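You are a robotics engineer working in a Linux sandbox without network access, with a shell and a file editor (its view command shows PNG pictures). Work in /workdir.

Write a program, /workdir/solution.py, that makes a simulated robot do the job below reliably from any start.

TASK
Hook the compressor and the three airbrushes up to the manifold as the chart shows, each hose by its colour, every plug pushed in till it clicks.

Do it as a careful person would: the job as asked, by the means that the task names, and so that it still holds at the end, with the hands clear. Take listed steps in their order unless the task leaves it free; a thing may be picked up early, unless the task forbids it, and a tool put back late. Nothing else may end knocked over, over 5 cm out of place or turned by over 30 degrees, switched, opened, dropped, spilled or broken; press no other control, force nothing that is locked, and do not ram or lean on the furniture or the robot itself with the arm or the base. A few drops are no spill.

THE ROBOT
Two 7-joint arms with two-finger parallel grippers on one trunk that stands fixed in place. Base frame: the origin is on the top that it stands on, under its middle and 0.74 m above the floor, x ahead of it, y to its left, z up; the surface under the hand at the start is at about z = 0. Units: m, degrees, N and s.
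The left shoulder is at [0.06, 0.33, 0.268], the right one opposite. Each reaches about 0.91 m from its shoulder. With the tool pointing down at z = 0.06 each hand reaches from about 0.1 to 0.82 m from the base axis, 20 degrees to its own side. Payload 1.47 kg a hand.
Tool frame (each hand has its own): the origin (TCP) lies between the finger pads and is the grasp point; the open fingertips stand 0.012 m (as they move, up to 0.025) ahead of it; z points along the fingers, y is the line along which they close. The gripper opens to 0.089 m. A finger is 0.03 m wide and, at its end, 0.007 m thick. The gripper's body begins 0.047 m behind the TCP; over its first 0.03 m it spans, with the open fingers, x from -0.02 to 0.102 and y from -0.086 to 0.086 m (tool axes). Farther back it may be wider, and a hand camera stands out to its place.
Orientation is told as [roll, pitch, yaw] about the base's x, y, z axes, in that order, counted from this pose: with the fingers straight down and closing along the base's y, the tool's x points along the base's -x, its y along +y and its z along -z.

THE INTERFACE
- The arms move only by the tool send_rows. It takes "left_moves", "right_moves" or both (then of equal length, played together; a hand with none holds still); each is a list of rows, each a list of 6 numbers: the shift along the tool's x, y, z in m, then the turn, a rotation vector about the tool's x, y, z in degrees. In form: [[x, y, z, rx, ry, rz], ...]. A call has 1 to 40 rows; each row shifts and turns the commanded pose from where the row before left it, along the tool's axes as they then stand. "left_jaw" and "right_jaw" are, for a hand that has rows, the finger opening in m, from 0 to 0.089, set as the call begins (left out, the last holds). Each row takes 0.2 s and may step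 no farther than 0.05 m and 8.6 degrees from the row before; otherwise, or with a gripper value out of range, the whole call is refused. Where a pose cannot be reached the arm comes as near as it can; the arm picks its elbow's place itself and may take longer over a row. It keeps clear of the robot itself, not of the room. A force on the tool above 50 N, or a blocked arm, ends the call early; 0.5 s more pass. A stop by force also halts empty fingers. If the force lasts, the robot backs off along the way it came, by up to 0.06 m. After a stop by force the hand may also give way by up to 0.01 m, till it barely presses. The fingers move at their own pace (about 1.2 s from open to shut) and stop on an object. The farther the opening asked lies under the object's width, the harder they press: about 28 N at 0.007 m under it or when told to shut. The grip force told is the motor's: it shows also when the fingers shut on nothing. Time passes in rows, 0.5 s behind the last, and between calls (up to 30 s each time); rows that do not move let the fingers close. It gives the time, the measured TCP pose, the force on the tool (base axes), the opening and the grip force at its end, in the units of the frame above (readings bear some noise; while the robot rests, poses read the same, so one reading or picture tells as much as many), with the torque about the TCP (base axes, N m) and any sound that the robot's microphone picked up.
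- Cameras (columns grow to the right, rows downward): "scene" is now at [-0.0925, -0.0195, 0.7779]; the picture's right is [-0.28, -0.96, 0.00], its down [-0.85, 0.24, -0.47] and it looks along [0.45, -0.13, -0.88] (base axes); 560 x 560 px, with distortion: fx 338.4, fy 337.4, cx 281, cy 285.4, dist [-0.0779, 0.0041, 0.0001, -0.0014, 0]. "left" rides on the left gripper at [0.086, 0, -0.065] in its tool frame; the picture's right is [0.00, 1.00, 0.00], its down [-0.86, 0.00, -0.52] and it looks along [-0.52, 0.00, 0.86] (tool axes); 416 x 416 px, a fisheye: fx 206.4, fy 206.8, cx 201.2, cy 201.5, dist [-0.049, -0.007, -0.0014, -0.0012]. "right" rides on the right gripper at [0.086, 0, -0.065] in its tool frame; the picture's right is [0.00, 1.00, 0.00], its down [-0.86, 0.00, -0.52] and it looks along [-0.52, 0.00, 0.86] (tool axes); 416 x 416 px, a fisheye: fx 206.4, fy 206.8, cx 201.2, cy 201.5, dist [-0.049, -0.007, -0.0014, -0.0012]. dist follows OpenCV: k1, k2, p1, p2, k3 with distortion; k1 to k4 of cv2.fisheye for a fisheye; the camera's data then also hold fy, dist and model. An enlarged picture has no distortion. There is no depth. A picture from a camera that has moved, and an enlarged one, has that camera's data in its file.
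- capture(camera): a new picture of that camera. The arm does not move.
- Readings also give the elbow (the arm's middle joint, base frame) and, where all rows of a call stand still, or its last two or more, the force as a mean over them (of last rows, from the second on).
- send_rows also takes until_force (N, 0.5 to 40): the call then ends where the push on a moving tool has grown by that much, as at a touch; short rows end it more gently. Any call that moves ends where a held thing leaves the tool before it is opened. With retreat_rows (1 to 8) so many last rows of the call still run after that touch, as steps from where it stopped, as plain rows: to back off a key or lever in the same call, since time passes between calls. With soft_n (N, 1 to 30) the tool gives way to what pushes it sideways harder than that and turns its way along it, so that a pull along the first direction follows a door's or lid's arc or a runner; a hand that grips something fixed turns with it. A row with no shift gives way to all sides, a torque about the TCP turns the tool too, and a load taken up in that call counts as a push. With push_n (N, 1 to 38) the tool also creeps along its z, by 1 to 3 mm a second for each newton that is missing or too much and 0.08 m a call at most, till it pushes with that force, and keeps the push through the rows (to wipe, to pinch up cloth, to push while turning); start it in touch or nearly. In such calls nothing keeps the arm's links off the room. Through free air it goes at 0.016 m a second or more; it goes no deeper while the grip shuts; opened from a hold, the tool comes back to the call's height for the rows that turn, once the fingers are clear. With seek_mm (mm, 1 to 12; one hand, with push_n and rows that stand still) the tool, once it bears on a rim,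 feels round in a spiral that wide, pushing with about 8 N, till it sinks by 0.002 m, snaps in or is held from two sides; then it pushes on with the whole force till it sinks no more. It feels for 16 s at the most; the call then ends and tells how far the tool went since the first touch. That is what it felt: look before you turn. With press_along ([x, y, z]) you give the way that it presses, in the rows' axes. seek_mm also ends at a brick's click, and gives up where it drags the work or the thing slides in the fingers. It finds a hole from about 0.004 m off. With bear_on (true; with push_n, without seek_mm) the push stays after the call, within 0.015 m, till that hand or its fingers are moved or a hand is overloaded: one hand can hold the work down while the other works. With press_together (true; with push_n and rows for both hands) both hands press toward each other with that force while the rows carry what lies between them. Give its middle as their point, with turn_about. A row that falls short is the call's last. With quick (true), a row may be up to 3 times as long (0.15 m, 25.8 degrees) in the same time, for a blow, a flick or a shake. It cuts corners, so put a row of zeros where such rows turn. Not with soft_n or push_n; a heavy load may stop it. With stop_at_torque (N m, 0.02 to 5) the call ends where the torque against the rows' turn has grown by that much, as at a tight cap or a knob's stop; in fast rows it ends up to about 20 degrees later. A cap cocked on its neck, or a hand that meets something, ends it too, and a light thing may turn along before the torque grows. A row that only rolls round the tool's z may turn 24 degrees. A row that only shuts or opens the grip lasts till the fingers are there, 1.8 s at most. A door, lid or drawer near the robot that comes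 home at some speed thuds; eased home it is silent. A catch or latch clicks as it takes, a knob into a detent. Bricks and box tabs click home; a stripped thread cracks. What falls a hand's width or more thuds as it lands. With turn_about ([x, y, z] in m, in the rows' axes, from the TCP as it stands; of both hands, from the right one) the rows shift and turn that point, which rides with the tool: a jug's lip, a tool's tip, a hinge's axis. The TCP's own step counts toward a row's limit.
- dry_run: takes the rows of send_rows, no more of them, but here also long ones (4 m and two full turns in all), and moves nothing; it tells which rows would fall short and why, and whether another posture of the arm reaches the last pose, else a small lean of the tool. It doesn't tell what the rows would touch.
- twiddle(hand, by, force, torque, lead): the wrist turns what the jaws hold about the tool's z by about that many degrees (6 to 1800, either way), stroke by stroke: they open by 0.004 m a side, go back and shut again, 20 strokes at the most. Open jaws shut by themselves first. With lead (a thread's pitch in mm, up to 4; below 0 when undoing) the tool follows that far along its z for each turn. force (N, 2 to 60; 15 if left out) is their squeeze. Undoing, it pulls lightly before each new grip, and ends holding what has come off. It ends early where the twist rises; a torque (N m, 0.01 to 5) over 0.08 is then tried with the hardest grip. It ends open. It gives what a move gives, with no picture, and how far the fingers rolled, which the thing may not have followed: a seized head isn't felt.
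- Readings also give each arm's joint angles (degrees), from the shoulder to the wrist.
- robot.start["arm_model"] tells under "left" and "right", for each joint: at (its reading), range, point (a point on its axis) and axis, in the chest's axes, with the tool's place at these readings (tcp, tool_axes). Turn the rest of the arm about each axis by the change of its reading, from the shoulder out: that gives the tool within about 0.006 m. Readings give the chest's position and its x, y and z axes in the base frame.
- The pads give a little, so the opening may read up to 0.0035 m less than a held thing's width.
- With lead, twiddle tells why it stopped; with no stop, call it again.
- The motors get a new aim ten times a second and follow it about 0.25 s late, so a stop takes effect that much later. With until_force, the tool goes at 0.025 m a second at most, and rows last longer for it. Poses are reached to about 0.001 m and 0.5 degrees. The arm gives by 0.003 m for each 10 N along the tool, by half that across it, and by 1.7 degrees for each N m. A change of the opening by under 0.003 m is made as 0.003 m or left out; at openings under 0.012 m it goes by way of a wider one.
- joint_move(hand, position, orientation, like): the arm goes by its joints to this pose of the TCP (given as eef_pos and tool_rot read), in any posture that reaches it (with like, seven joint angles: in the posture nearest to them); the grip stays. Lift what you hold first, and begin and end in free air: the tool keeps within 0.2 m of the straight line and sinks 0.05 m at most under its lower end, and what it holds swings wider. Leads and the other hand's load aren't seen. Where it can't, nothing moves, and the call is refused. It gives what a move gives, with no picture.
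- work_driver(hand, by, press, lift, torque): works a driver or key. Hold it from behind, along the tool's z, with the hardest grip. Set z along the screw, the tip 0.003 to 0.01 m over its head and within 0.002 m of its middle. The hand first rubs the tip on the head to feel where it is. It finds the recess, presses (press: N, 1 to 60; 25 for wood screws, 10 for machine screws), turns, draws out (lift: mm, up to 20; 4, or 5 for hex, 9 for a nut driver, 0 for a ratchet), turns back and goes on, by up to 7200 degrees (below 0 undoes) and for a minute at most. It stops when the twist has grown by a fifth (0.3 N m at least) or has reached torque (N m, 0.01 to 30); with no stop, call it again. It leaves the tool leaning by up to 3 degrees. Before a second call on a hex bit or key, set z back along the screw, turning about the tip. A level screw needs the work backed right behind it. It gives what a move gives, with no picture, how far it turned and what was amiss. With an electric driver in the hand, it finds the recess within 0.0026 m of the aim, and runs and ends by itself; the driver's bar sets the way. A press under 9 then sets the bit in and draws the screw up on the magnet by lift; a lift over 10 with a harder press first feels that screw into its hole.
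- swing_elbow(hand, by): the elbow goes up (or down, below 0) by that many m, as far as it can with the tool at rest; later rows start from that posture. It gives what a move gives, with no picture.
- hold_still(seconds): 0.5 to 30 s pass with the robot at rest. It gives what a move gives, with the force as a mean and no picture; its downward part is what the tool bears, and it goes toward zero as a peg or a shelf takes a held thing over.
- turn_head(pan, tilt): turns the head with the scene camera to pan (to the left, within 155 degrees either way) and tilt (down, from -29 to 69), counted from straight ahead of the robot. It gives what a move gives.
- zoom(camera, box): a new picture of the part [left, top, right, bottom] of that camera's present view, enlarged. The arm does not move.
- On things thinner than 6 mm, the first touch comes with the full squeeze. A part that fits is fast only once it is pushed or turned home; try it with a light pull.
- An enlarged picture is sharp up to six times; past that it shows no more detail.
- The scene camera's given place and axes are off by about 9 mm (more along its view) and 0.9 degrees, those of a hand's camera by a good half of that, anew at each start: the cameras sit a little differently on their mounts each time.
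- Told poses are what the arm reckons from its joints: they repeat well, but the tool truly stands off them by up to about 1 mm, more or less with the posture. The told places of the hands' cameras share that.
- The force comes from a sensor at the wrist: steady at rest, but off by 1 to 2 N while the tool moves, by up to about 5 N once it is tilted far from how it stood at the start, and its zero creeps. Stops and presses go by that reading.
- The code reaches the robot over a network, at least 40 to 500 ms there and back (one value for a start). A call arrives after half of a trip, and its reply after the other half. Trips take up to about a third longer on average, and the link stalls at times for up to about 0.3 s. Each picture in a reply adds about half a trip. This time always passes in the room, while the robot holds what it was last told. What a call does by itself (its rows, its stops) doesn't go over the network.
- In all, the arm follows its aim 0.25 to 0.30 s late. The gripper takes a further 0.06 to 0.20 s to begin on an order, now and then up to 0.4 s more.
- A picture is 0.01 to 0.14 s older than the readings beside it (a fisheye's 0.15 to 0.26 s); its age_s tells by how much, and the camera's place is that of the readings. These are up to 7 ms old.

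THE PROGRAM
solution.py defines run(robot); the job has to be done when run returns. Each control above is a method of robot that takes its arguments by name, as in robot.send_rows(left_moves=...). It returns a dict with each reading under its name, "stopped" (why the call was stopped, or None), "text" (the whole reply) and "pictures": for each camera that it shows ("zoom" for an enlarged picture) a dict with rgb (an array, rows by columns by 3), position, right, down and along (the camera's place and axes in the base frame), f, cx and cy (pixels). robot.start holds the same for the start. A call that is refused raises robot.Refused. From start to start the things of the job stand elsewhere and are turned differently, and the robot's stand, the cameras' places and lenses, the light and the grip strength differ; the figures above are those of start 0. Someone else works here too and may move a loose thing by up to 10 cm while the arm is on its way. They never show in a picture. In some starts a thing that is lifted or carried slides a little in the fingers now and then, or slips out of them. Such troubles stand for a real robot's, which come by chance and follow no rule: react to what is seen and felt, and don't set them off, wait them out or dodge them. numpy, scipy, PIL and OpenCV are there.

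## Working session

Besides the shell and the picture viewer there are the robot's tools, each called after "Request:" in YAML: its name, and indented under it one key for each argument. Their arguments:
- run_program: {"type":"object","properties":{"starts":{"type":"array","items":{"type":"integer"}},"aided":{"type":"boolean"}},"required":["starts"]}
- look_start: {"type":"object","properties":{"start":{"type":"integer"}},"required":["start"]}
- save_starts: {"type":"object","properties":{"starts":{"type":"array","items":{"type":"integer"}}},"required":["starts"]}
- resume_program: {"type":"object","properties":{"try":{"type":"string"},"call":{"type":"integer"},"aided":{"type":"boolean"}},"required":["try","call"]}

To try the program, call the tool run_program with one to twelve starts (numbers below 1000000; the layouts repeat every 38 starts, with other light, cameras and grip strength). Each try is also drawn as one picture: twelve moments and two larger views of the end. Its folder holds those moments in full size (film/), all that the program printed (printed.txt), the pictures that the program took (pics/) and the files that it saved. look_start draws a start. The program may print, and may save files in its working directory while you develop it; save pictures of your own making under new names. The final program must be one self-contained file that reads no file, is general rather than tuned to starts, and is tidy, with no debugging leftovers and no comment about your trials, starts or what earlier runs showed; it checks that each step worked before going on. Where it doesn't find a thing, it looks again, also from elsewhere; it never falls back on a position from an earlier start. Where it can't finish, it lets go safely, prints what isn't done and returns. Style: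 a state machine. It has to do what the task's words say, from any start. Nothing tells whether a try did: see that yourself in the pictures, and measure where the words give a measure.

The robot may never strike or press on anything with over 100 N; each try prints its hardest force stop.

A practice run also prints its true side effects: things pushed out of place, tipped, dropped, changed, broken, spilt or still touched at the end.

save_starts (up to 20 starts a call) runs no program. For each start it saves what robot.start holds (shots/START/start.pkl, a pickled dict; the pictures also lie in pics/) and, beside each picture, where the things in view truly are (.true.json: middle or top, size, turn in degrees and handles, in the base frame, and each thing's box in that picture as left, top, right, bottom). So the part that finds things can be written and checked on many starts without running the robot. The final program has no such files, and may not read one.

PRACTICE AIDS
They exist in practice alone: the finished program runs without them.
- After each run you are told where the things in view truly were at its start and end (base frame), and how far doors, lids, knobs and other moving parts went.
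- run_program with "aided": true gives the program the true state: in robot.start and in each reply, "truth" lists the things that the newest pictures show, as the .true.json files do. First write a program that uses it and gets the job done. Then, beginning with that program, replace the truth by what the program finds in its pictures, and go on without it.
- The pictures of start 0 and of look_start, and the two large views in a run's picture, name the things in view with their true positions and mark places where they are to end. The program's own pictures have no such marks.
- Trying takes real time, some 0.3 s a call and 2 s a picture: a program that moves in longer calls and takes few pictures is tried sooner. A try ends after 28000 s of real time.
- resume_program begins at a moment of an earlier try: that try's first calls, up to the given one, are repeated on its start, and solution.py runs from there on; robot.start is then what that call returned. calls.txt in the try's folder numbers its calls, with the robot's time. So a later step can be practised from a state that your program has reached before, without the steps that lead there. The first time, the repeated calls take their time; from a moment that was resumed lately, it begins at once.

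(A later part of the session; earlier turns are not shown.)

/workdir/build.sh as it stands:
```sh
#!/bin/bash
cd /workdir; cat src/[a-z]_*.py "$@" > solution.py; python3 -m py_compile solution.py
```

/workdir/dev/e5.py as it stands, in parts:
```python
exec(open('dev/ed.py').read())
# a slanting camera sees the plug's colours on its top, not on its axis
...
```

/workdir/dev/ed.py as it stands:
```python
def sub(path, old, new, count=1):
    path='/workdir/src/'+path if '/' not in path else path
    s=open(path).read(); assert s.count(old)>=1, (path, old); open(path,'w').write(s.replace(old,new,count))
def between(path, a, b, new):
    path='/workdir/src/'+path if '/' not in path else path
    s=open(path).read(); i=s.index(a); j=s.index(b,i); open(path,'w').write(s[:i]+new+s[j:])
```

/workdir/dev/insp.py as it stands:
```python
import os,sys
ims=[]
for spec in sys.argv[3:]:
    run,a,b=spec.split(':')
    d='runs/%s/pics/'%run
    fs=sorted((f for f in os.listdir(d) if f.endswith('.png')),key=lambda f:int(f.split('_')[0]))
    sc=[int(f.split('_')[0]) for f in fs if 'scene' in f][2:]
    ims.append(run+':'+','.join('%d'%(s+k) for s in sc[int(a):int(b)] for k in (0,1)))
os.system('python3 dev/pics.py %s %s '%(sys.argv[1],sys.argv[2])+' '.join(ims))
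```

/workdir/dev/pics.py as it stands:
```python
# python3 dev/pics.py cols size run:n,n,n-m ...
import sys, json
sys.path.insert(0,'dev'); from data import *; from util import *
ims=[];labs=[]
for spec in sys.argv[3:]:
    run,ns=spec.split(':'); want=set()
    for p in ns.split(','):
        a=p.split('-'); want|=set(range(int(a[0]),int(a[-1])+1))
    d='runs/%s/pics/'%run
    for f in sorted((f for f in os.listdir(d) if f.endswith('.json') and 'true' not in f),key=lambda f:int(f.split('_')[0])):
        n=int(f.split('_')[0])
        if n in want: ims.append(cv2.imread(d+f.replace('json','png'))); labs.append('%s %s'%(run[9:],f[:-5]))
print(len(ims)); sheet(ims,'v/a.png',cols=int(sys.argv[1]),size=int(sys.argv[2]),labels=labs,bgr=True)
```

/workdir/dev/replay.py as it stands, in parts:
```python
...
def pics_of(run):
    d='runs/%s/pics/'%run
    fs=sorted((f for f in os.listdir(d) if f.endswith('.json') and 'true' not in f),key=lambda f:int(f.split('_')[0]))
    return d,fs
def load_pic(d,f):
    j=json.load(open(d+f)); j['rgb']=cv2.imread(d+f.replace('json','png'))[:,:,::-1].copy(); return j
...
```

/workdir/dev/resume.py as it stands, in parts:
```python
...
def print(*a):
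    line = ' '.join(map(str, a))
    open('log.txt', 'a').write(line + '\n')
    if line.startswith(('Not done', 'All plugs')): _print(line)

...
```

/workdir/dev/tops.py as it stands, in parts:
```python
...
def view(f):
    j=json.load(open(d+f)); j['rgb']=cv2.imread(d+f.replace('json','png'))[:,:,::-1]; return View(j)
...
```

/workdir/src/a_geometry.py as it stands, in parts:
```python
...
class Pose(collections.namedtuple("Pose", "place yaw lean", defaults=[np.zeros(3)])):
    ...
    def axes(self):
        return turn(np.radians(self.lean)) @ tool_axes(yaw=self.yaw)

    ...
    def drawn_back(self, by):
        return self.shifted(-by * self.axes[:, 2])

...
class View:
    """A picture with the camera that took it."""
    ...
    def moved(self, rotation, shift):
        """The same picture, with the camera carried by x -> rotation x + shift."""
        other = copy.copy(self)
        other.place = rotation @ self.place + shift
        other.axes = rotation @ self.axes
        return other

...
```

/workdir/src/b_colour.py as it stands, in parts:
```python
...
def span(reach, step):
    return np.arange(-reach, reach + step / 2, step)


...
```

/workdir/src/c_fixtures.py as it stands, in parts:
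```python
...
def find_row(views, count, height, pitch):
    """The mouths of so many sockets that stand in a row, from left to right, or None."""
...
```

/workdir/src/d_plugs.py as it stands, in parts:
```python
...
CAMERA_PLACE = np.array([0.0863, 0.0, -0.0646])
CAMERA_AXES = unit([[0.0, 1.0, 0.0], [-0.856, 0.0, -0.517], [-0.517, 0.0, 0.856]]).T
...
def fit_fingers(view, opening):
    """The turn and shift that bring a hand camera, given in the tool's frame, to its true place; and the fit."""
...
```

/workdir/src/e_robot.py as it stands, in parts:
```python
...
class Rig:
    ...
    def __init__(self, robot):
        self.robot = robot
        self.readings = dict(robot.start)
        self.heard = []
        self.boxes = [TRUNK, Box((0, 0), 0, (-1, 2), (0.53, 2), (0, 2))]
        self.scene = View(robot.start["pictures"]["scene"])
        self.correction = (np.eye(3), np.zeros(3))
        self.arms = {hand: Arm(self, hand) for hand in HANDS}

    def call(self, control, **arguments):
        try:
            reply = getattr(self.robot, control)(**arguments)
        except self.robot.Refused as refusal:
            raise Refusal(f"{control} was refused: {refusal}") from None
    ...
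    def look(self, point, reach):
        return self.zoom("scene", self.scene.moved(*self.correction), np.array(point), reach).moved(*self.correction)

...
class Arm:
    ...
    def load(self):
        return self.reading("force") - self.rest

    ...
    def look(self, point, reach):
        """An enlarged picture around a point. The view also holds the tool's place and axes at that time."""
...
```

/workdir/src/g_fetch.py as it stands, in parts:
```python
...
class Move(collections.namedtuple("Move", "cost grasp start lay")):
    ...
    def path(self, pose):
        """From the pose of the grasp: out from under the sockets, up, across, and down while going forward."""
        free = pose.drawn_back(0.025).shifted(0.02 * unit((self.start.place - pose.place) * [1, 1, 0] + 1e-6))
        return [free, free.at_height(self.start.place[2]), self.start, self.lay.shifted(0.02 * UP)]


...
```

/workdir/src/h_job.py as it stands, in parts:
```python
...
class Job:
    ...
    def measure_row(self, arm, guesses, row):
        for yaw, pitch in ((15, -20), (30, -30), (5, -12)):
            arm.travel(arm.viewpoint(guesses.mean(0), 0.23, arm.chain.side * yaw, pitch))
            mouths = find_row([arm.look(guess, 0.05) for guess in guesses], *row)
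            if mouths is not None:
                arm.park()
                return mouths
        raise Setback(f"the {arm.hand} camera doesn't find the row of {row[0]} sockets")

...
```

```bash
cd /workdir && cat src/b_colour.py src/c_fixtures.py
```

```text
# ---------------------------------------------------------------- colours

BLACK, PINK, BLUE, TEAL, BRASS, LIGHT, WARM, DARK = range(8)
NAMES = ("black", "pink", "blue", "teal")
HUES = {PINK: (343, 18, 28), BLUE: (227, 12, 19), TEAL: (192, 16, 22), BRASS: (38, 18, 30)}


def ramp(value, start, end):
    return np.clip((value - start) / (end - start), 0.0, 1.0)


def paint_of(rgb):
    """For each pixel how much it is of each hose colour and of brass, how light, warm and dark it is."""
    pixels = rgb[::4, ::4].reshape(-1, 3).astype(np.float32) + 1
    top = pixels.max(1)
    pale = (pixels.min(1) > 0.55 * top) & (top > 60)
    white = np.median(pixels[pale & (top >= np.median(top[pale]))], 0) if pale.any() else np.full(3, 160.0)
    even = (cv2.GaussianBlur(rgb.astype(np.float32), (0, 0), 0.6) / white).astype(np.float32)
    hue, depth, light = cv2.split(cv2.cvtColor(even, cv2.COLOR_RGB2HSV))
    vivid = ramp(depth, 0.3, 0.55) * ramp(depth * light, 0.05, 0.11)
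    paint = np.empty(rgb.shape[:2] + (8,), np.float32)
    paint[..., BLACK] = ramp(light, 0.38, 0.24) * (1 - vivid)
    for layer, (middle, inner, outer) in HUES.items():
        paint[..., layer] = vivid * ramp(np.abs(wrap(hue - middle)), outer, inner)
    paint[..., LIGHT] = light
    paint[..., WARM] = (even[..., 0] - even[..., 2]) / (light + 0.1)
    paint[..., DARK] = 1 - np.sqrt(light)
    return paint


def sample(image, pixels):
    """Values of an image between its pixels; nought beyond its border."""
    flat = np.asarray(pixels, np.float32).reshape(-1, 2)
    sheet = np.resize(flat, (-(-len(flat) // 1024), 1024, 2))
    layers = image.reshape(image.shape[:2] + (-1,))
    values = [cv2.remap(np.ascontiguousarray(layers[..., i]), sheet, None, cv2.INTER_LINEAR).ravel()[:len(flat)]
              for i in range(layers.shape[2])]
    return np.stack(values, -1).reshape(np.shape(pixels)[:-1] + image.shape[2:])


def grid(*spans):
    """All combinations of the spans' values, one to a row."""
    return np.stack(np.meshgrid(*spans, indexing="ij"), -1).reshape(-1, len(spans))


def span(reach, step):
    return np.arange(-reach, reach + step / 2, step)


def fit_outline(view, outline, guess, spread, shifts, blur):
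    """Fits a thing's edges to a picture; gives its parameters and the share of the edges that were seen.

    outline(parameters) gives points on the edges, the way out of the thing at each, and the picture's layer
    that fades there. The first three parameters shift the thing; the best of the given shifts starts the fit,
    which then looks for the edges within blur metres.
    """
    def in_picture(parameters):
        points, out, layers = outline(parameters)
        pixels = view.project(points)
        return points, pixels, unit(view.project(points + 1e-4 * out) - pixels), layers

    def along_normals(pixels, offsets):
        spots = pixels[..., None, :] + offsets[:, None] * normals[:, None]
        values = np.zeros(spots.shape[:-1], np.float32)
        for layer in set(layers):
            values[..., layers == layer, :] = sample(view.paint[..., layer], spots[..., layers == layer, :, :])
        return values

    def misfit(parameters):
        away = ((view.project(outline(parameters)[0]) - edges) * normals).sum(1) * seen / (scale * reach / 3)
        return np.r_[away / (1 + away ** 2) ** 0.35, (parameters - guess) / spread]

    guess = np.array(guess, float)
    fitted = guess.copy()
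    points, _, normals, layers = in_picture(fitted)
    scale = view.scale(points.mean(0))
    inside_out = along_normals(view.project(points + shifts[:, None]), scale * blur * np.array([-0.6, 0.6]))
    fitted[:3] += shifts[(inside_out @ [1.0, -1.0]).sum(1).argmax()]
    for reach in (blur, blur / 2, blur / 3):
        _, pixels, normals, layers = in_picture(fitted)
        offsets = span(scale * reach + 1.5, 0.25)
        fade = -ndimage.gaussian_filter1d(along_normals(pixels, offsets), 4, axis=1, order=1)
        seen = (fade.max(1) > 0.018) & (fade.argmax(1) % (len(offsets) - 1) > 0)
        edges = pixels + offsets[fade.argmax(1), None] * normals
        result = least_squares(misfit, fitted, x_scale=spread, max_nfev=15)
        fitted = result.x
    return fitted, float(np.mean(seen & (np.abs(result.fun[:len(seen)]) < 1.2)))


def polygon_edges(corners, pairs, normal, count):
    """Points along these edges, each with the way to its right as seen against the normal."""
    starts, ends = corners[pairs[:, 0]], corners[pairs[:, 1]]
    points = starts[:, None] + np.linspace(0.2, 0.8, count)[:, None] * (ends - starts)[:, None]
    return points.reshape(-1, 3), np.repeat(unit(np.cross(ends - starts, normal)), count, 0)


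# ---------------------------------------------------------------- sockets, compressor and chart

PORT_HEIGHT, PORT_PITCH = 0.055, 0.06
BRUSH_HEIGHT, BRUSH_PITCH = 0.093, 0.085
LABEL_PLACE, LABEL_HALF = np.array([0.0224, 0.0, 0.0246]), np.array([0.0, 0.0428, 0.0111])
CHART_DEPTH, CHART_FOOT, CHART_LEAN, CHART_MARGIN = 0.13, 0.096, 0.386, 0.165
HOLE_LIKENESS = 0.33


def socket_likeness(view, mouths, yaw):
    """How much each place looks like a dark hole in a brass face."""
    angles = np.arange(12) * math.pi / 6
    circle = np.outer(np.cos(angles), heading(yaw + 90)) + np.outer(np.sin(angles), UP)
    spots = np.r_[0.0015 * circle[::3], 0.0033 * circle, 0.0057 * circle]
    seen = view.shows(mouths[:, None] + spots, [LIGHT, WARM])
    (hole_light, hole_warm), (face_light, face_warm) = seen[:, :16].mean(1).T, seen[:, 16:].mean(1).T
    dullest = np.sort(seen[:, 16:, 1], 1)[:, :4].mean(1)
    return np.minimum(face_warm - hole_warm + 1 - hole_light / (face_light + 0.05), 4 * dullest) / 2


def find_hole(view, guess, yaw, radius):
    """The socket mouth at the guess's height that lies within the radius, and how like one it looks."""
    best = np.array(guess, float)
    for reach, step in ((radius, 0.001), (0.0015, 0.0002)):
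        mouths = best + grid(span(reach, step), span(reach, step), [0.0])
        likeness = socket_likeness(view, mouths, yaw)
        best = mouths[likeness.argmax()]
    return np.average(mouths, 0, np.maximum(likeness - 0.97 * likeness.max(), 1e-9)), float(likeness.max())


def find_holes(view, height, yaw):
    """All socket mouths in a picture, each with its likeness, supposing that they lie at this height."""
    size = round(0.016 * float(view.scale(view.at_height(np.full(2, len(view.rgb) / 2), height))))
    step = max(size // 24, 1)
    rows, columns = np.nonzero(cv2.blur(view.paint[..., BRASS], (size, size))[::step, ::step] > 0.12)
    if not len(rows):
        return []
    mouths = view.at_height(np.c_[columns, rows] * float(step), height)
    likeness = socket_likeness(view, mouths, yaw)
    found = []
    while likeness.max() > 0.8 * HOLE_LIKENESS and len(found) < 12:
        mouth = mouths[likeness.argmax()]
        found.append(find_hole(view, mouth, yaw, 0.001))
        likeness[np.linalg.norm(mouths - mouth, axis=1) < 0.02] = 0
    return [hole for hole in found if hole[1] > HOLE_LIKENESS]


def find_row(views, count, height, pitch):
    """The mouths of so many sockets that stand in a row, from left to right, or None."""
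    holes = [hole for view in views for hole in find_holes(view, height, 0.0)]
    mouths = np.array([mouth for mouth, _ in holes])
    best, row = 0.0, None
    for left, right in itertools.permutations(mouths, 2):
        line = left - right
        if abs(np.linalg.norm(line) / (pitch * (count - 1)) - 1) < 0.06 and abs(yaw_of(line) - 90) < 30:
            apart = np.linalg.norm(np.linspace(left, right, count)[:, None] - mouths, axis=2)
            likeness = sum(holes[i][1] for i in apart.argmin(1))
            if apart.min(1).max() < 0.005 and likeness > best:
                best, row = likeness, mouths[apart.argmin(1)]
    return row


def camera_correction(camera, seen, true):
    """The turn and shift that make a camera which saw points at some places see them at their true ones."""
    rays = unit(seen - camera)

    def misfit(p):
        return np.r_[(unit(true - camera - p[:3]) - rays @ turn(p[3:]).T).ravel() / 0.0012, p[:3] / 0.007, p[3:] / 0.01]

    p = least_squares(misfit, np.zeros(6)).x
    return turn(p[3:]), camera + p[:3] - turn(p[3:]) @ camera


def label_contrast(view, middles, yaw):
    """How clearly the compressor's white label stands on teal at these places, facing this way."""
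    corners = np.array([(0, -1, -1), (0, -1, 1), (0, 1, 1), (0, 1, -1)]) * LABEL_HALF @ level_axes(yaw)
    points, out = polygon_edges(corners, np.array([(0, 1), (1, 2), (2, 3), (3, 0)]), -heading(yaw), 12)
    outside, inside = (view.shows(middles[:, None] + points + 0.0012 * way, [TEAL, LIGHT]) for way in (out, -out))
    edges = ((outside - inside) @ [0.5, -0.5]).reshape(-1, 4, 12).mean(2)
    return np.minimum(edges.mean(1), 2 * edges.min(1) + 0.1)


def find_compressor(view):
    """The mouth of the compressor's socket and the heading that leads into it, going by its label; or None."""
    body = cv2.morphologyEx(np.uint8(view.paint[..., TEAL] > 0.3), cv2.MORPH_OPEN, np.ones((3, 3)))
    pale = (view.paint[..., LIGHT] > 0.45) & (view.paint[..., :LIGHT].max(2) < 0.2)
    within = pale & cv2.morphologyEx(body, cv2.MORPH_CLOSE, np.ones((55, 55)))
    _, _, stats, patches = cv2.connectedComponentsWithStats(cv2.morphologyEx(within, cv2.MORPH_CLOSE, np.ones((7, 7))))
    largest = 1 + np.argsort(-stats[1:, cv2.CC_STAT_AREA])[:3]
    if not len(largest):
        return None
    middles, yaw = view.at_height(patches[largest], PORT_HEIGHT + LABEL_PLACE[2]), 0.0
    for reach, step, swing in ((0.009, 0.0015, span(75, 3)), (0.003, 0.0003, span(3, 0.5))):
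        middles = (middles[:, None] + grid(span(reach, step), span(reach, step), [0.0])).reshape(-1, 3)
        contrast = np.array([label_contrast(view, middles, yaw + by) for by in swing])
        weights = np.maximum(contrast - 0.98 * contrast.max(), 1e-12)
        middles, yaw = np.average(middles, 0, weights.sum(0))[None], yaw + np.average(swing, 0, weights.sum(1))
    return (middles[0] - LABEL_PLACE @ level_axes(yaw), float(yaw)) if contrast.max() > 0.25 else None


def teal_bodies(view):
    """Where thick teal things stand on the bench, the largest first."""
    thick = cv2.morphologyEx(np.uint8(view.paint[..., TEAL] > 0.4), cv2.MORPH_OPEN, np.ones((7, 7)))
    _, _, stats, middles = cv2.connectedComponentsWithStats(thick)
    return [view.at_height(middles[i], 0.06) for i in 1 + np.argsort(-stats[1:, cv2.CC_STAT_AREA])]


def brush_colours(view, mouths, yaw):
    """The colour of the handle above each airbrush socket, or None."""
    handle = grid([0.043], span(0.002, 0.002), np.linspace(0.05, 0.085, 8)) @ level_axes(yaw)
    seen = view.shows(mouths[:, None] + handle, [PINK, BLUE, TEAL]).mean(1)
    colours = [(PINK, BLUE, TEAL)[i] for i in seen.argmax(1)]
    return colours if seen.max(1).min() > 0.5 and len(set(colours)) == 3 else None


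def read_chart(view, middle, yaw):
    """The colours of the lines that leave ports 1 to 3 on the chart, and a point on its left edge; or None.

    The chart leans back behind the given point. Each line is a U whose left leg hangs from its port.
    """
    height, across = grid(np.arange(0.3, 0.11, -0.001), -span(0.4, 0.001)).T
    board = np.c_[CHART_DEPTH + CHART_LEAN * (height - CHART_FOOT), across, height - middle[2]]
    board = (middle + board @ level_axes(yaw)).reshape(-1, len(span(0.4, 0.001)), 3)
    legs = []
    for colour in (PINK, BLUE, TEAL):
        inked = cv2.morphologyEx(np.uint8(view.shows(board, colour) > 0.3), cv2.MORPH_CLOSE, np.ones((13, 13)))
        blots = cv2.dilate(cv2.morphologyEx(inked, cv2.MORPH_OPEN, np.ones((13, 13))), np.ones((15, 15)))
        stats = cv2.connectedComponentsWithStats(inked & ~blots)[2][1:]
        lines = stats[(stats[:, cv2.CC_STAT_WIDTH] > 40) & (stats[:, cv2.CC_STAT_HEIGHT] > 20)]
        if not len(lines):
            return None
        legs.append((lines[lines[:, cv2.CC_STAT_WIDTH].argmax(), cv2.CC_STAT_LEFT], colour))
    columns, colours = zip(*sorted(legs))
    steps = np.diff(columns)
    if steps.min() < 25 or steps.max() > 55:
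        return None
    return list(colours), board[-1, columns[0]] + CHART_MARGIN * heading(yaw + 90)
```

```bash
cd /workdir && sed -n 1,150p src/d_plugs.py; python3 dev/pics.py 4 420 054_start139:6,17,19,23 054_start63:6 2>&1 | tail -3; ls runs/054_start63/pics | head -12
```

```text
# ---------------------------------------------------------------- fingers, plugs and hoses

CAMERA_PLACE = np.array([0.0863, 0.0, -0.0646])
CAMERA_AXES = unit([[0.0, 1.0, 0.0], [-0.856, 0.0, -0.517], [-0.517, 0.0, 0.856]]).T
FINGER = np.array([[16.6, 2.0, 21.8], [17.3, 6.1, 20.9], [12.6, 7.6, 9.4], [6.0, 14.1, 15.9], [8.9, 13.1, -14.0],
                   [-11.2, 1.7, -13.1], [-13.6, -0.2, -11.8], [-15.2, 0.0, 24.9], [13.4, 0.0, 24.9]]) / 1000
FINGER_EDGES = np.array([(0, 1), (1, 2), (2, 3), (3, 4), (5, 6), (6, 7), (7, 8)])
FINGER_OPENING = 0.03

TIP, SLEEVE_FRONT, SLEEVE_BACK, TAIL = 0.0238, 0.0027, -0.018, -0.025
NIPPLE_RADIUS, SLEEVE_RADIUS, TAIL_RADIUS = 0.00345, 0.0079, 0.0044
TRUE_TIP, PLUG_HEIGHT, PLUG_BULGE = 0.025, 0.0075, 0.006
PLUG_LIKENESS, ASKEW = 0.4, 4.5
HOSE_HEIGHT, HOSE_STEP = 0.004, 0.008


def fit_fingers(view, opening):
    """The turn and shift that bring a hand camera, given in the tool's frame, to its true place; and the fit."""
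    def outline(p):
        points, out = polygon_edges(FINGER + [0, (opening + p[6]) / 2, 0], FINGER_EDGES, view.axes[:, 2], 4)
        points, out = np.r_[points, points * [1, -1, 1]], np.r_[out, out * [1, -1, 1]]
        return (points - view.place) @ turn(p[3:6]).T + view.place + p[:3], out, np.full(len(out), DARK)

    shifts = grid(span(0.014, 0.001), span(0.014, 0.001), span(0.014, 0.002)) @ view.axes.T
    p, share = fit_outline(view, outline, np.zeros(7), [0.005] * 3 + [0.004] * 3 + [0.0003], shifts, 0.0015)
    back = turn(-p[3:6])
    return back, view.place - back @ (view.place + p[:3]), share


def plug_axis(yaw, pitch):
    return np.array([math.cos(yaw) * math.cos(pitch), math.sin(yaw) * math.cos(pitch), math.sin(pitch)])


def plug_outline(view, colour, pose):
    """Edges of a held plug at (x, y, z, yaw, pitch), without the sleeve's flanks, which the fingers hide."""
    axis = plug_axis(*pose[3:5])
    sight = unit(pose[:3] - view.place)
    side = unit(np.cross(axis, sight))
    face = np.cross(axis, side)
    from_behind = np.sign(axis @ sight)
    slope = (SLEEVE_RADIUS - TAIL_RADIUS) / (SLEEVE_BACK - TAIL)
    sink = np.clip(slope * (axis @ sight) / (face @ sight), -0.9, 0.9)
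    edges = []
    for out in (side, -side):
        ring = math.sqrt(1 - sink ** 2) * out + sink * face
        edges += [(s * axis + NIPPLE_RADIUS * out, out, BRASS) for s in (0.019, 0.0205, 0.022, 0.0235)]
        edges += [(s * axis + (TAIL_RADIUS + slope * (s - TAIL)) * ring, unit(ring - slope * axis), colour)
                  for s in np.linspace(TAIL + 0.001, SLEEVE_BACK - 0.002, 4)]
    for angle in span(0.45, 0.15):
        ring = math.cos(angle) * face + math.sin(angle) * side
        edges += [(TIP * axis + from_behind * NIPPLE_RADIUS * ring, axis, BRASS),
                  (SLEEVE_FRONT * axis + SLEEVE_RADIUS * ring, -axis, BRASS)]
    points, out, layers = zip(*edges)
    return pose[:3] + np.array(points), np.array(out), np.array(layers)


def fit_held_plug(view, colour, middle, yaw):
    """The tip and the axis of a plug that is held at about this place, or None.

    One picture tells little about its height. A plug that is held nose down lay propped up on a hose, so it is higher.
    """
    outline = functools.partial(plug_outline, view, colour)
    shifts = grid(span(0.012, 0.001), span(0.002, 0.001), [0.0]) @ level_axes(yaw)
    guesses = [np.r_[middle + PLUG_HEIGHT * max(-pitch, 0) * UP, math.radians(yaw), pitch]
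               for pitch in np.radians([0, 6, -7, -14])]
    fits = [fit_outline(view, outline, guess, [0.005, 0.005, 0.0002, 0.05, 0.04], shifts, 0.0012) for guess in guesses]
    fitted, share = max(fits, key=lambda fit: fit[1] - 0.6 * abs(fit[0][4]))
    axis = plug_axis(*fitted[3:])
    return (fitted[:3] + TRUE_TIP * axis, axis) if share > 0.25 else None


Plug = collections.namedtuple("Plug", "colour place yaw likeness view")
PLUG_PARTS = ([(0.014, 0), (0.018, 0), (0.0215, 0)],
              [(0.007, -0.004), (0.007, 0), (0.007, 0.004)],
              [(along, side) for along in (-0.001, -0.008, -0.015) for side in (-0.005, 0, 0.005)] + [(-0.024, 0)] * 2,
              [(0.0295, 0), (0.0295, 0), (0.02, -0.0072), (0.02, 0.0072), (-0.003, 0), (-0.003, 0)],
              [(along, side) for along in (-0.012, -0.028) for side in (-0.014, 0.014)])


def plug_likeness(view, places, yaws):
    """For each place, heading and colour how much that looks like a plug lying there."""
    spots = np.array([np.array(sum(PLUG_PARTS, [])) @ level_axes(yaw)[:2] for yaw in yaws])
    seen = view.shows(places[:, None, None] + spots, [BLACK, PINK, BLUE, TEAL, BRASS])
    ends = np.cumsum([len(part) for part in PLUG_PARTS[:-1]])
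    nipple, collar, sleeve, beside_brass, beside_sleeve = (part.mean(2) for part in np.split(seen, ends, 2))
    brass = (nipple + collar + 2 * np.minimum(nipple, collar)) / 4 * (1 - beside_brass)
    return brass[..., [BRASS]] * (sleeve * (1 - beside_sleeve))[..., :BRASS]


def in_sight(view, points, boxes):
    """Which of these points on the bench no box hides from the camera."""
    sight = view.place - points
    lines = points[:, None] + np.arange(0.0, 0.2, 0.005)[:, None] * (sight / sight[:, 2:])[:, None]
    return (distances_to(boxes, lines).min(1) > 0) & view.covers(points)


def find_plugs(view, boxes):
    """The plugs that lie on the bench outside of the boxes and their shadows."""
    rows, columns = np.nonzero(cv2.blur(view.paint[..., BRASS], (3, 3)) > 0.5)
    if not len(rows):
        return []
    brass = view.at_height(np.c_[columns, rows].astype(float), PLUG_HEIGHT)
    brass = np.unique(np.round(brass[view.scale(brass) > 500] / 0.0025), axis=0) * 0.0025
    brass = brass[in_sight(view, brass, boxes)]
    if not len(brass):
        return []
    yaws = np.arange(-180, 180, 10)
    middles = brass[:, None] - 0.007 * heading(yaws)
    likeness = np.concatenate([plug_likeness(view, middles[:, i], [yaw]) for i, yaw in enumerate(yaws)], 1)
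    plugs = []
    while likeness.max() > 0.8 * PLUG_LIKENESS and len(plugs) < 12:
        i, j, colour = np.unravel_index(likeness.argmax(), likeness.shape)
        places, near = middles[i, j] + grid(span(0.003, 0.0005), span(0.003, 0.0005), [0.0]), yaws[j] + span(9, 1.5)
        finer = plug_likeness(view, places, near)[..., colour]
        weights = np.maximum(finer - 0.9 * finer.max(), 1e-12)
        place, yaw = np.average(places, 0, weights.sum(1)), np.average(near, 0, weights.sum(0))
        sight = place - view.place
        parallax = PLUG_BULGE * (sight @ heading(yaw)) / -sight[2] * heading(yaw)
        plugs.append(Plug(int(colour), place - parallax, float(yaw), float(finer.max()), view))
        likeness[np.linalg.norm(brass - place - 0.012 * heading(yaw), axis=1) < 0.0135] = 0
        likeness[np.linalg.norm(middles - place, axis=2) < 0.012] = 0
    return [plug for plug in plugs if plug.likeness > PLUG_LIKENESS]


class TopView(View):
    """What several pictures show on the bench, as seen from straight above."""

    PIXEL, CORNER = 0.002, np.array([-0.1, -0.9])

    def __init__(self, views, hung):
        """The hoses that hang from the given sockets are drawn wherever they may be, since their height isn't seen."""
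        rows, columns = np.mgrid[:800, :400]
        points = np.dstack([np.dstack([columns, rows]) * self.PIXEL + self.CORNER, np.full(rows.shape, HOSE_HEIGHT)])
        self.paint = np.max([view.shows(points, slice(LIGHT)) for view in views], 0)
        eye, ghosts = views[0].place, np.zeros_like(self.paint)
        for socket in hung:
            near = np.linalg.norm(points - socket.mouth, axis=2) < 0.28
            for z in np.arange(0.015, socket.mouth[2], 0.01):
                seen = self.shows(eye + (points[near] - eye) * eye[2] / (eye[2] - z), socket.colour)
                ghosts[near, socket.colour] = np.maximum(ghosts[near, socket.colour], seen)
        self.paint = np.maximum(self.paint, ghosts)

    def project(self, points):
        return (np.asarray(points)[..., :2] - self.CORNER) / self.PIXEL

    def free_room(self, without):
        """A function that tells how far points lie from the nearest hose but the one of the given colour."""
        taken = ndimage.uniform_filter(np.delete(self.paint[..., :BRASS], without, 2).max(2), 3) > 0.4
4
000_left.json
000_left.png
000_right.json
000_right.png
000_scene.json
000_scene.png
004_zoom.json
004_zoom.png
015_zoom.json
015_zoom.png
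020_scene.json
020_scene.png
```

View /workdir/v/a.png

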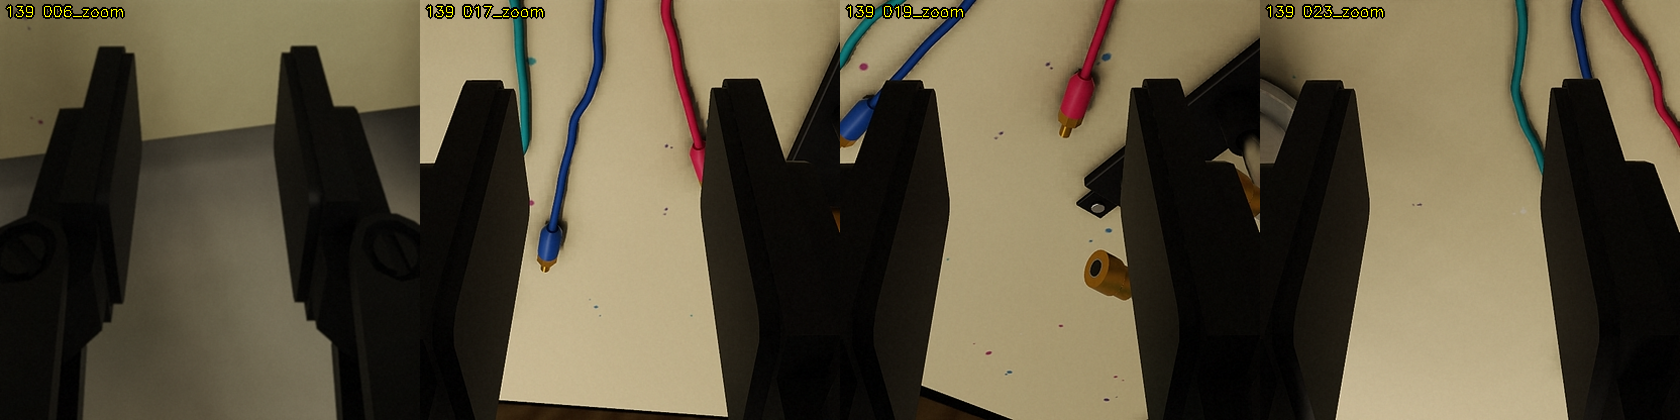

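```bash
cd /workdir && for f in 000_left 000_right 006_zoom 017_zoom; do echo $f; cat runs/054_start139/pics/$f.json | tr -d ' \n' | cut -c1-700; echo; done; for f in 000_right 015_zoom; do cat runs/054_start63/pics/$f.json | tr -d ' \n' | cut -c1-700; echo; done; grep -n -m6 zoom runs/054_start139/calls.txt | cut -c1-200;  grep -n -m2 zoom runs/054_start63/calls.txt | cut -c1-200; sed -n 100,140p src/a_geometry.py
```

```text
000_left
{"position":[0.3747,-0.0251,0.4143],"right":[0.0031,1.0,-0.0011],"down":[0.8563,-0.002,0.5165],"along":[0.5165,-0.0025,-0.8563],"f":206.4,"cx":201.2,"cy":201.5,"fy":206.8,"dist":[-0.049,-0.007,-0.0014,-0.0012],"model":"fisheye","age_s":0.251}

000_right
{"position":[0.274,-0.4455,0.4151],"right":[-0.0012,1.0,-0.001],"down":[0.8557,0.0016,0.5175],"along":[0.5175,-0.0003,-0.8557],"f":206.4,"cx":201.2,"cy":201.5,"fy":206.8,"dist":[-0.049,-0.007,-0.0014,-0.0012],"model":"fisheye","age_s":0.233}

006_zoom
{"position":[0.284,0.1645,0.2937],"right":[-0.9844,0.1757,-0.0002],"down":[0.1503,0.8426,0.5171],"along":[0.091,0.509,-0.8559],"f":565.4,"cx":208.4,"cy":-15.3,"age_s":0.23}

017_zoom
{"position":[0.2846,-0.1658,0.294],"right":[0.9847,0.1743,-0.0001],"down":[0.1486,-0.8396,0.5224],"along":[0.091,-0.5145,-0.8527],"f":565.4,"cx":208.4,"cy":-15.3,"age_s":0.257}

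{"position":[0.2488,-0.4433,0.4408],"right":[-0.0027,1.0,-0.0018],"down":[0.8559,0.0032,0.5171],"along":[0.5171,-0.0002,-0.8559],"f":206.4,"cx":201.2,"cy":201.5,"fy":206.8,"dist":[-0.049,-0.007,-0.0014,-0.0012],"model":"fisheye","age_s":0.173}

{"position":[0.2843,-0.1643,0.2946],"right":[0.9848,0.1739,0.0],"down":[0.1484,-0.8403,0.5213],"along":[0.0907,-0.5133,-0.8534],"f":565.4,"cx":208.4,"cy":-15.3,"age_s":0.19}

5:5 6.2 s zoom
14:14 19.3 s zoom
16:16 21.6 s zoom
19:19 25.7 s zoom
23:23 30.8 s zoom
27:27 35.0 s zoom
4:4 4.8 s zoom
13:13 17.5 s zoom
    def paint(self):
        return paint_of(self.rgb)

    def moved(self, rotation, shift):
        """The same picture, with the camera carried by x -> rotation x + shift."""
        other = copy.copy(self)
        other.place = rotation @ self.place + shift
        other.axes = rotation @ self.axes
        return other

    def project(self, points):
        c = (np.asarray(points, float) - self.place) @ self.axes
        if self.model == "fisheye":
            r = np.hypot(c[..., 0], c[..., 1]) + 1e-12
            t = np.arctan2(r, c[..., 2])
            gain = t * np.polyval(np.r_[self.dist[::-1], 1.0], t * t) / r
            return c[..., :2] * gain[..., None] * self.focal + self.centre
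        x, y = (c[..., i] / np.maximum(c[..., 2], 1e-4) for i in (0, 1))
        if self.dist.size:
            k1, k2, p1, p2, k3 = self.dist
            r2 = np.minimum(x * x + y * y, 3.0)
            gain = 1 + r2 * (k1 + r2 * (k2 + r2 * k3))
            x, y = (x * gain + 2 * p1 * x * y + p2 * (r2 + 2 * x * x),
                    y * gain + p1 * (r2 + 2 * y * y) + 2 * p2 * x * y)
        return np.stack([x, y], -1) * self.focal + self.centre

    def rays(self, pixels):
        pixels = np.asarray(pixels, float)
        flat = ((pixels - self.centre) / self.focal).reshape(-1, 1, 2)
        if self.model == "fisheye":
            flat = cv2.fisheye.undistortPoints(flat, np.eye(3), self.dist)
        elif self.dist.size:
            flat = cv2.undistortPoints(flat, np.eye(3), self.dist)
        rays = unit(np.c_[flat.reshape(-1, 2), np.ones(len(flat))]) @ self.axes.T
        return rays.reshape(pixels.shape[:-1] + (3,))

    def at_height(self, pixels, z):
        rays = self.rays(pixels)
        return self.place + rays * ((z - self.place[2]) / rays[..., 2])[..., None]
```

```bash
cd /workdir && python3 - <<'EOF'
import cv2,numpy as np
ims=[cv2.imread('runs/%s/pics/000_%s.png'%(r,h)) for r in ('054_start139','054_start63') for h in ('left','right')]
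cv2.imwrite('v/b.png',np.hstack(ims))
EOF
```

```text
(no output)
```

View /workdir/v/b.png

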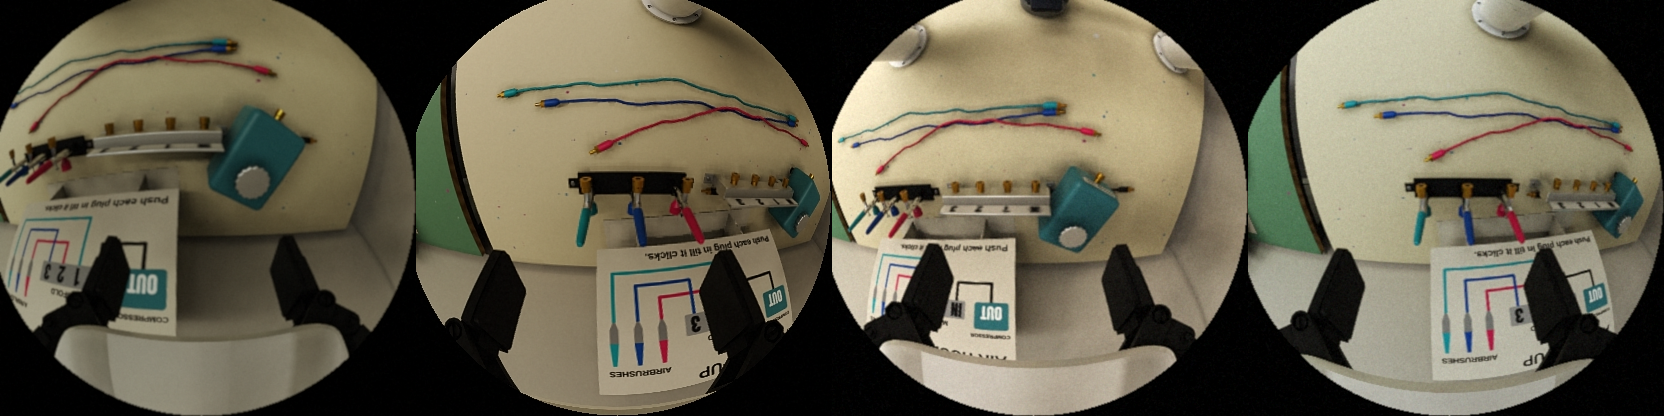

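```bash
cd /workdir && cat dev/mock.py | head -30; cat > dev/t_cal.py <<'EOF'
exec(open('dev/replay.py').read())
import glob
np.set_printoptions(precision=1,suppress=True)
def tool_view(d,f):
    v=View(load_pic(d,f))
    turned=Rotation.from_matrix(v.axes@CAMERA_AXES.T).as_matrix(); place=v.place-turned@CAMERA_PLACE
    return v.moved(turned.T,-turned.T@place)
def cal_pics():
    seen={}
    for d in sorted(glob.glob('runs/0[2-9]*'),reverse=True):
        run=os.path.basename(d); k=int(run.split('start')[1])
        if k in seen or not os.path.exists(d+'/pics'): continue
        dd,fs=pics_of(run); z=[]
        for f in fs[3:9]:
            j=json.load(open(dd+f))
            if 'zoom' in f and abs(j['f']-565)<25 and j['cy']<10: z.append((f,'left' if j['position'][1]>0 else 'right'))
        if len({h for _,h in z})==2: seen[k]=(dd,z)
    return seen
if __name__=='__main__':
  out=[]
  for k,(dd,z) in sorted(cal_pics().items()):
    for f,h in z:
        v=tool_view(dd,f); r,s,share=fit_fingers(v,0.03)
        off=(r@v.place+s-v.place)@v.axes*1000; out.append(np.r_[off,np.degrees(Rotation.from_matrix(r).as_rotvec())@v.axes,share])
        if abs(off).max()>14 or share<.85: print(k,h,f,off,out[-1][3:6],round(share,2))
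  out=np.array(out); print(len(out),'sd',out.std(0),'mean',out.mean(0),'min',out.min(0),'max',out.max(0))
EOF
python3 dev/t_cal.py
```

```text
import sys, time; sys.path.insert(0,'dev')
exec(open('dev/t_geo.py').read().split("if __name__=='__main__':\n  ims=[]\n  for k in (0,1,6,16)")[0])
_p=print; exec(open('dev/debug.py').read()); print=_p
np.set_printoptions(precision=2,suppress=True)
from multiprocessing import Pool
class R: pass
def put(rig,h,p,j=None,w=.03):
    a=rig.arms[h]; j=a.chain.postures(p.place,p.yaw,p.axes)[0][1] if j is None else j
    rig.readings.update({h+'_eef_pos':p.place,h+'_tool_rot':tool_angles(p.axes),h+'_joint angles':j,h+'_width':w})
def mock(k):
    P=load(k); F=scene_fix(P); B=P['B']; C=P['C']; yaw=C['yaw']+90; S=np.array(C['centre'])-.095*heading(yaw); S[2]=.055
    r=R(); r.start=start(k); job=Job(r); rig=job.rig; rig.scene=View(P['scene'])
    tm=np.array([[B[0]-.043,B[1]+d,.055] for d in (.39,.33,.27,.21)]); ta=np.array([[B[0]-.043,B[1]+d,.093] for d in (.085,0,-.085)])
    job.bench=b=Bench(tm,ta,[TEAL,PINK,BLUE],[PINK,BLUE,TEAL],tm[0]+[.1,.03,0]); b.outlet=Socket('compressor',S,yaw,BLACK,'left',1); rig.boxes=b.boxes()
    for h in rig.arms: put(rig,h,PARKS[h])
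    job.views,job.plugs=[],[]; job.add_views([View(P[n]).moved(*F) for n in 'LR'])
    return job
12 right 011_zoom.json [ 0.7 -1.3 -6.4] [-0.  0.  0.] 0.84
13 right 011_zoom.json [2.8 2.2 9.4] [0.  0.  0.1] 0.84
21 right 011_zoom.json [-6.7  1.7  0.6] [-0.  -0.1 -0.1] 0.82
24 right 011_zoom.json [-5.5  0.1 -0.9] [-0.  -0.3 -0.1] 0.84
51 right 011_zoom.json [ 0.3 -1.7 14.3] [0.1 0.2 0.3] 0.88
63 right 015_zoom.json [ 2.9  0.  16.2] [0.1 0.2 0.2] 0.82
139 right 017_zoom.json [ 5.3 -6.2 11.9] [ 0.1  0.  -0.1] 0.3
139 right 019_zoom.json [ 5.1 -2.1  7.3] [0.  0.1 0. ] 0.16
139 right 023_zoom.json [ 1.1 -0.8 13.8] [ 0.   0.1 -0. ] 0.21
139 right 032_zoom.json [ 3.4  8.  -2.2] [-0.1  0.   0.1] 0.25
84 sd [3.2 2.8 6.1 0.1 0.2 0.2 0.2] mean [ 0.1  0.4  1.  -0.   0.   0.   0.9] min [ -7.7  -6.7 -10.1  -0.2  -0.3  -0.6   0.2] max [ 8.9  8.  16.2  0.2  0.4  0.6  1. ]
```

```bash
cd /workdir && python3 - <<'EOF'
exec(open('dev/ed.py').read())
sub('src/d_plugs.py','span(0.014, 0.001), span(0.014, 0.001), span(0.014, 0.002)) @ view.axes.T','span(0.015, 0.001), span(0.015, 0.001), span(0.036, 0.002)) @ view.axes.T')
EOF
head -12 dev/t_geo.py; ./build.sh; time python3 dev/t_cal.py
```

```text
exec(open('dev/t_plug.py').read().split("if __name__")[0])
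np.set_printoptions(precision=1,suppress=True,linewidth=220)
# scene camera corrected by true sockets, then look at label / chart corners
def scene_fix(P):
    B=P['B']; tm=np.array([[B[0]-.043,B[1]+d,.055] for d in (.39,.33,.27,.21)]); ta=np.array([[B[0]-.043,B[1]+d,.093] for d in (.085,0,-.085)])
    V=View(P['man']); m=find_row([V],4,.055,.06); a=find_row([View(P['ab'])],3,.093,.085)
    rays=unit(np.r_[m,a]-V.place); X=np.r_[tm,ta]
    def res(p):
        return np.r_[((unit(X-V.place-p[:3])-rays@turn(p[3:]).T)/.0012).ravel(),p/np.r_[[.007]*3,[.01]*3]]
    p=least_squares(res,np.zeros(6)).x; R=turn(p[3:]); return R,V.place+p[:3]-R@V.place
if __name__=='__main__':
  ims=[]
12 right 011_zoom.json [ 0.7 -1.3 -6.4] [-0.  0.  0.] 0.84
13 right 011_zoom.json [2.8 2.2 9.4] [0.  0.  0.1] 0.84
21 right 011_zoom.json [-6.7  1.7  0.6] [-0.  -0.1 -0.1] 0.82
24 right 011_zoom.json [-5.5  0.1 -0.9] [-0.  -0.3 -0.1] 0.84
51 right 011_zoom.json [ 0.3 -1.7 14.3] [0.1 0.2 0.3] 0.88
63 right 015_zoom.json [ 2.9 -0.  16.1] [0.1 0.2 0.2] 0.84
139 right 017_zoom.json [ 2.5  1.3 27.1] [0.  0.2 0.2] 0.59
139 right 019_zoom.json [ 2.6  1.4 26.9] [0.  0.2 0.2] 0.62
139 right 023_zoom.json [ 2.5  1.4 27.4] [0.  0.2 0.2] 0.66
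139 right 032_zoom.json [ 2.5  1.3 27.2] [0.  0.2 0.2] 0.59
84 sd [3.1 2.5 8.  0.1 0.2 0.2 0.1] mean [ 0.   0.5  1.9 -0.   0.   0.   0.9] min [ -7.7  -6.7 -10.1  -0.2  -0.3  -0.6   0.6] max [ 8.9  6.2 27.4  0.2  0.4  0.6  1. ]
real	0m17.643s
user	0m16.305s
sys	0m2.216s
```

```bash
cd /workdir && python3 - <<'EOF'
exec(open('dev/ed.py').read())
sub('src/e_robot.py','''        self.correction = (np.eye(3), np.zeros(3))
        pose = self.pose
        view = self.look(pose.place + 0.008 * pose.axes[:, 2], 0.032)
        place, axes = view.tool
        *self.correction, share = fit_fingers(view.moved(axes.T, -axes.T @ place), self.opening)
        return share > 0.7
''','''        for reach in 0.032, 0.05:
            self.correction = (np.eye(3), np.zeros(3))
            view = self.look(self.pose.drawn_back(-0.008).place, reach)
            place, axes = view.tool
            *self.correction, share = fit_fingers(view.moved(axes.T, -axes.T @ place), self.opening)
            if share > 0.7:
                return True
        return False
''')
sub('src/c_fixtures.py',"(pitch * (count - 1)) - 1) < 0.06","(pitch * (count - 1)) - 1) < 0.09")
sub('src/h_job.py','''        for yaw, pitch in ((15, -20), (30, -30), (5, -12)):''','''        for yaw, pitch, reach in ((15, -20, 0.05), (30, -30, 0.07), (5, -12, 0.09)):''')
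sub('src/h_job.py','''find_row([arm.look(guess, 0.05) for guess in guesses], *row)''','''find_row([arm.look(guess, reach) for guess in guesses], *row)''')
EOF
grep -v -E "^    (push|haul)" runs/054_start177/log.txt | cut -c1-170 | tail -n +61 | uniq | head -40; grep haul runs/054_start177/log.txt | cut -c1-400;  python3 dev/insp.py 4 420 054_start177:1:2 054_start63:1:2 054_start101:1:2 054_start177:15:19 | tail -1
```

```text
  no move for compressor unseen
  no move for manifold IN [ 0.254 -0.826] -22
  no move for compressor [0.435 0.125] 49
  no move for compressor unseen
choose: no plug or hose can be taken
  no draw
  no move for manifold IN unseen
  no draw
  no move for compressor [0.436 0.125] 50
  no move for compressor unseen
  fetch manifold IN [0.439 0.15 ] -27: left hose lean(0, 0) at [0.337 0.224] 122 to [0.217 0.134] 112 h0.10 c0.06 over0 t1142
manifold IN: the black plug is in
  fetch compressor [0.194 0.298] 91: left plug lean(12, -25) at [0.194 0.287] 91 to [0.349 0.272] 78 h0.11 c0.01 over0 t1259
compressor: the black plug is in
All plugs have clicked in.
    haul right 0.0184 [ 0 -1  0]/[ 2  4 -5] [-1 -2  0]/[-1  3 -7] [-1 -3  2]/[ -2   4 -10] [ 0 -4  5]/[ -5   3 -10] [ 1 -5  8]/[ -6   2 -10] [ 2 -6 12]/[-7  3 -9] [ 3 -7 16]/[-7  3 -8] [ 5 -7 19]/[-7  2 -8] [ 6 -8 23]/[-8  2 -7] [ 8 -8 27]/[-7  2 -8] [ 9 -9 30]/[-8  1 -7] [ 11 -10  34]/[-9  1 -6] [ 13 -11  38]/[-8  1 -6] [ 15 -12  41]/[-7  1 -6]
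    haul right 0.0184 [-1  2 -3]/[-7  2 -6] [-2  3 -6]/[-6  2 -6] [ -5   4 -11]/[-7  2 -6] [ -6   5 -14]/[-8  2 -6] [ -7   6 -18]/[-8  2 -7] [ -9   7 -22]/[-7  2 -7] [-10   8 -26]/[-6  4 -7] [-11   9 -30]/[-7  3 -7] [-10  10 -30]/[-6  3 -4] [-10  11 -31]/[-4  3 -2] [ -9  12 -32]/[-4  1  3] [ -9  13 -32]/[-2 -1  7]
14
```

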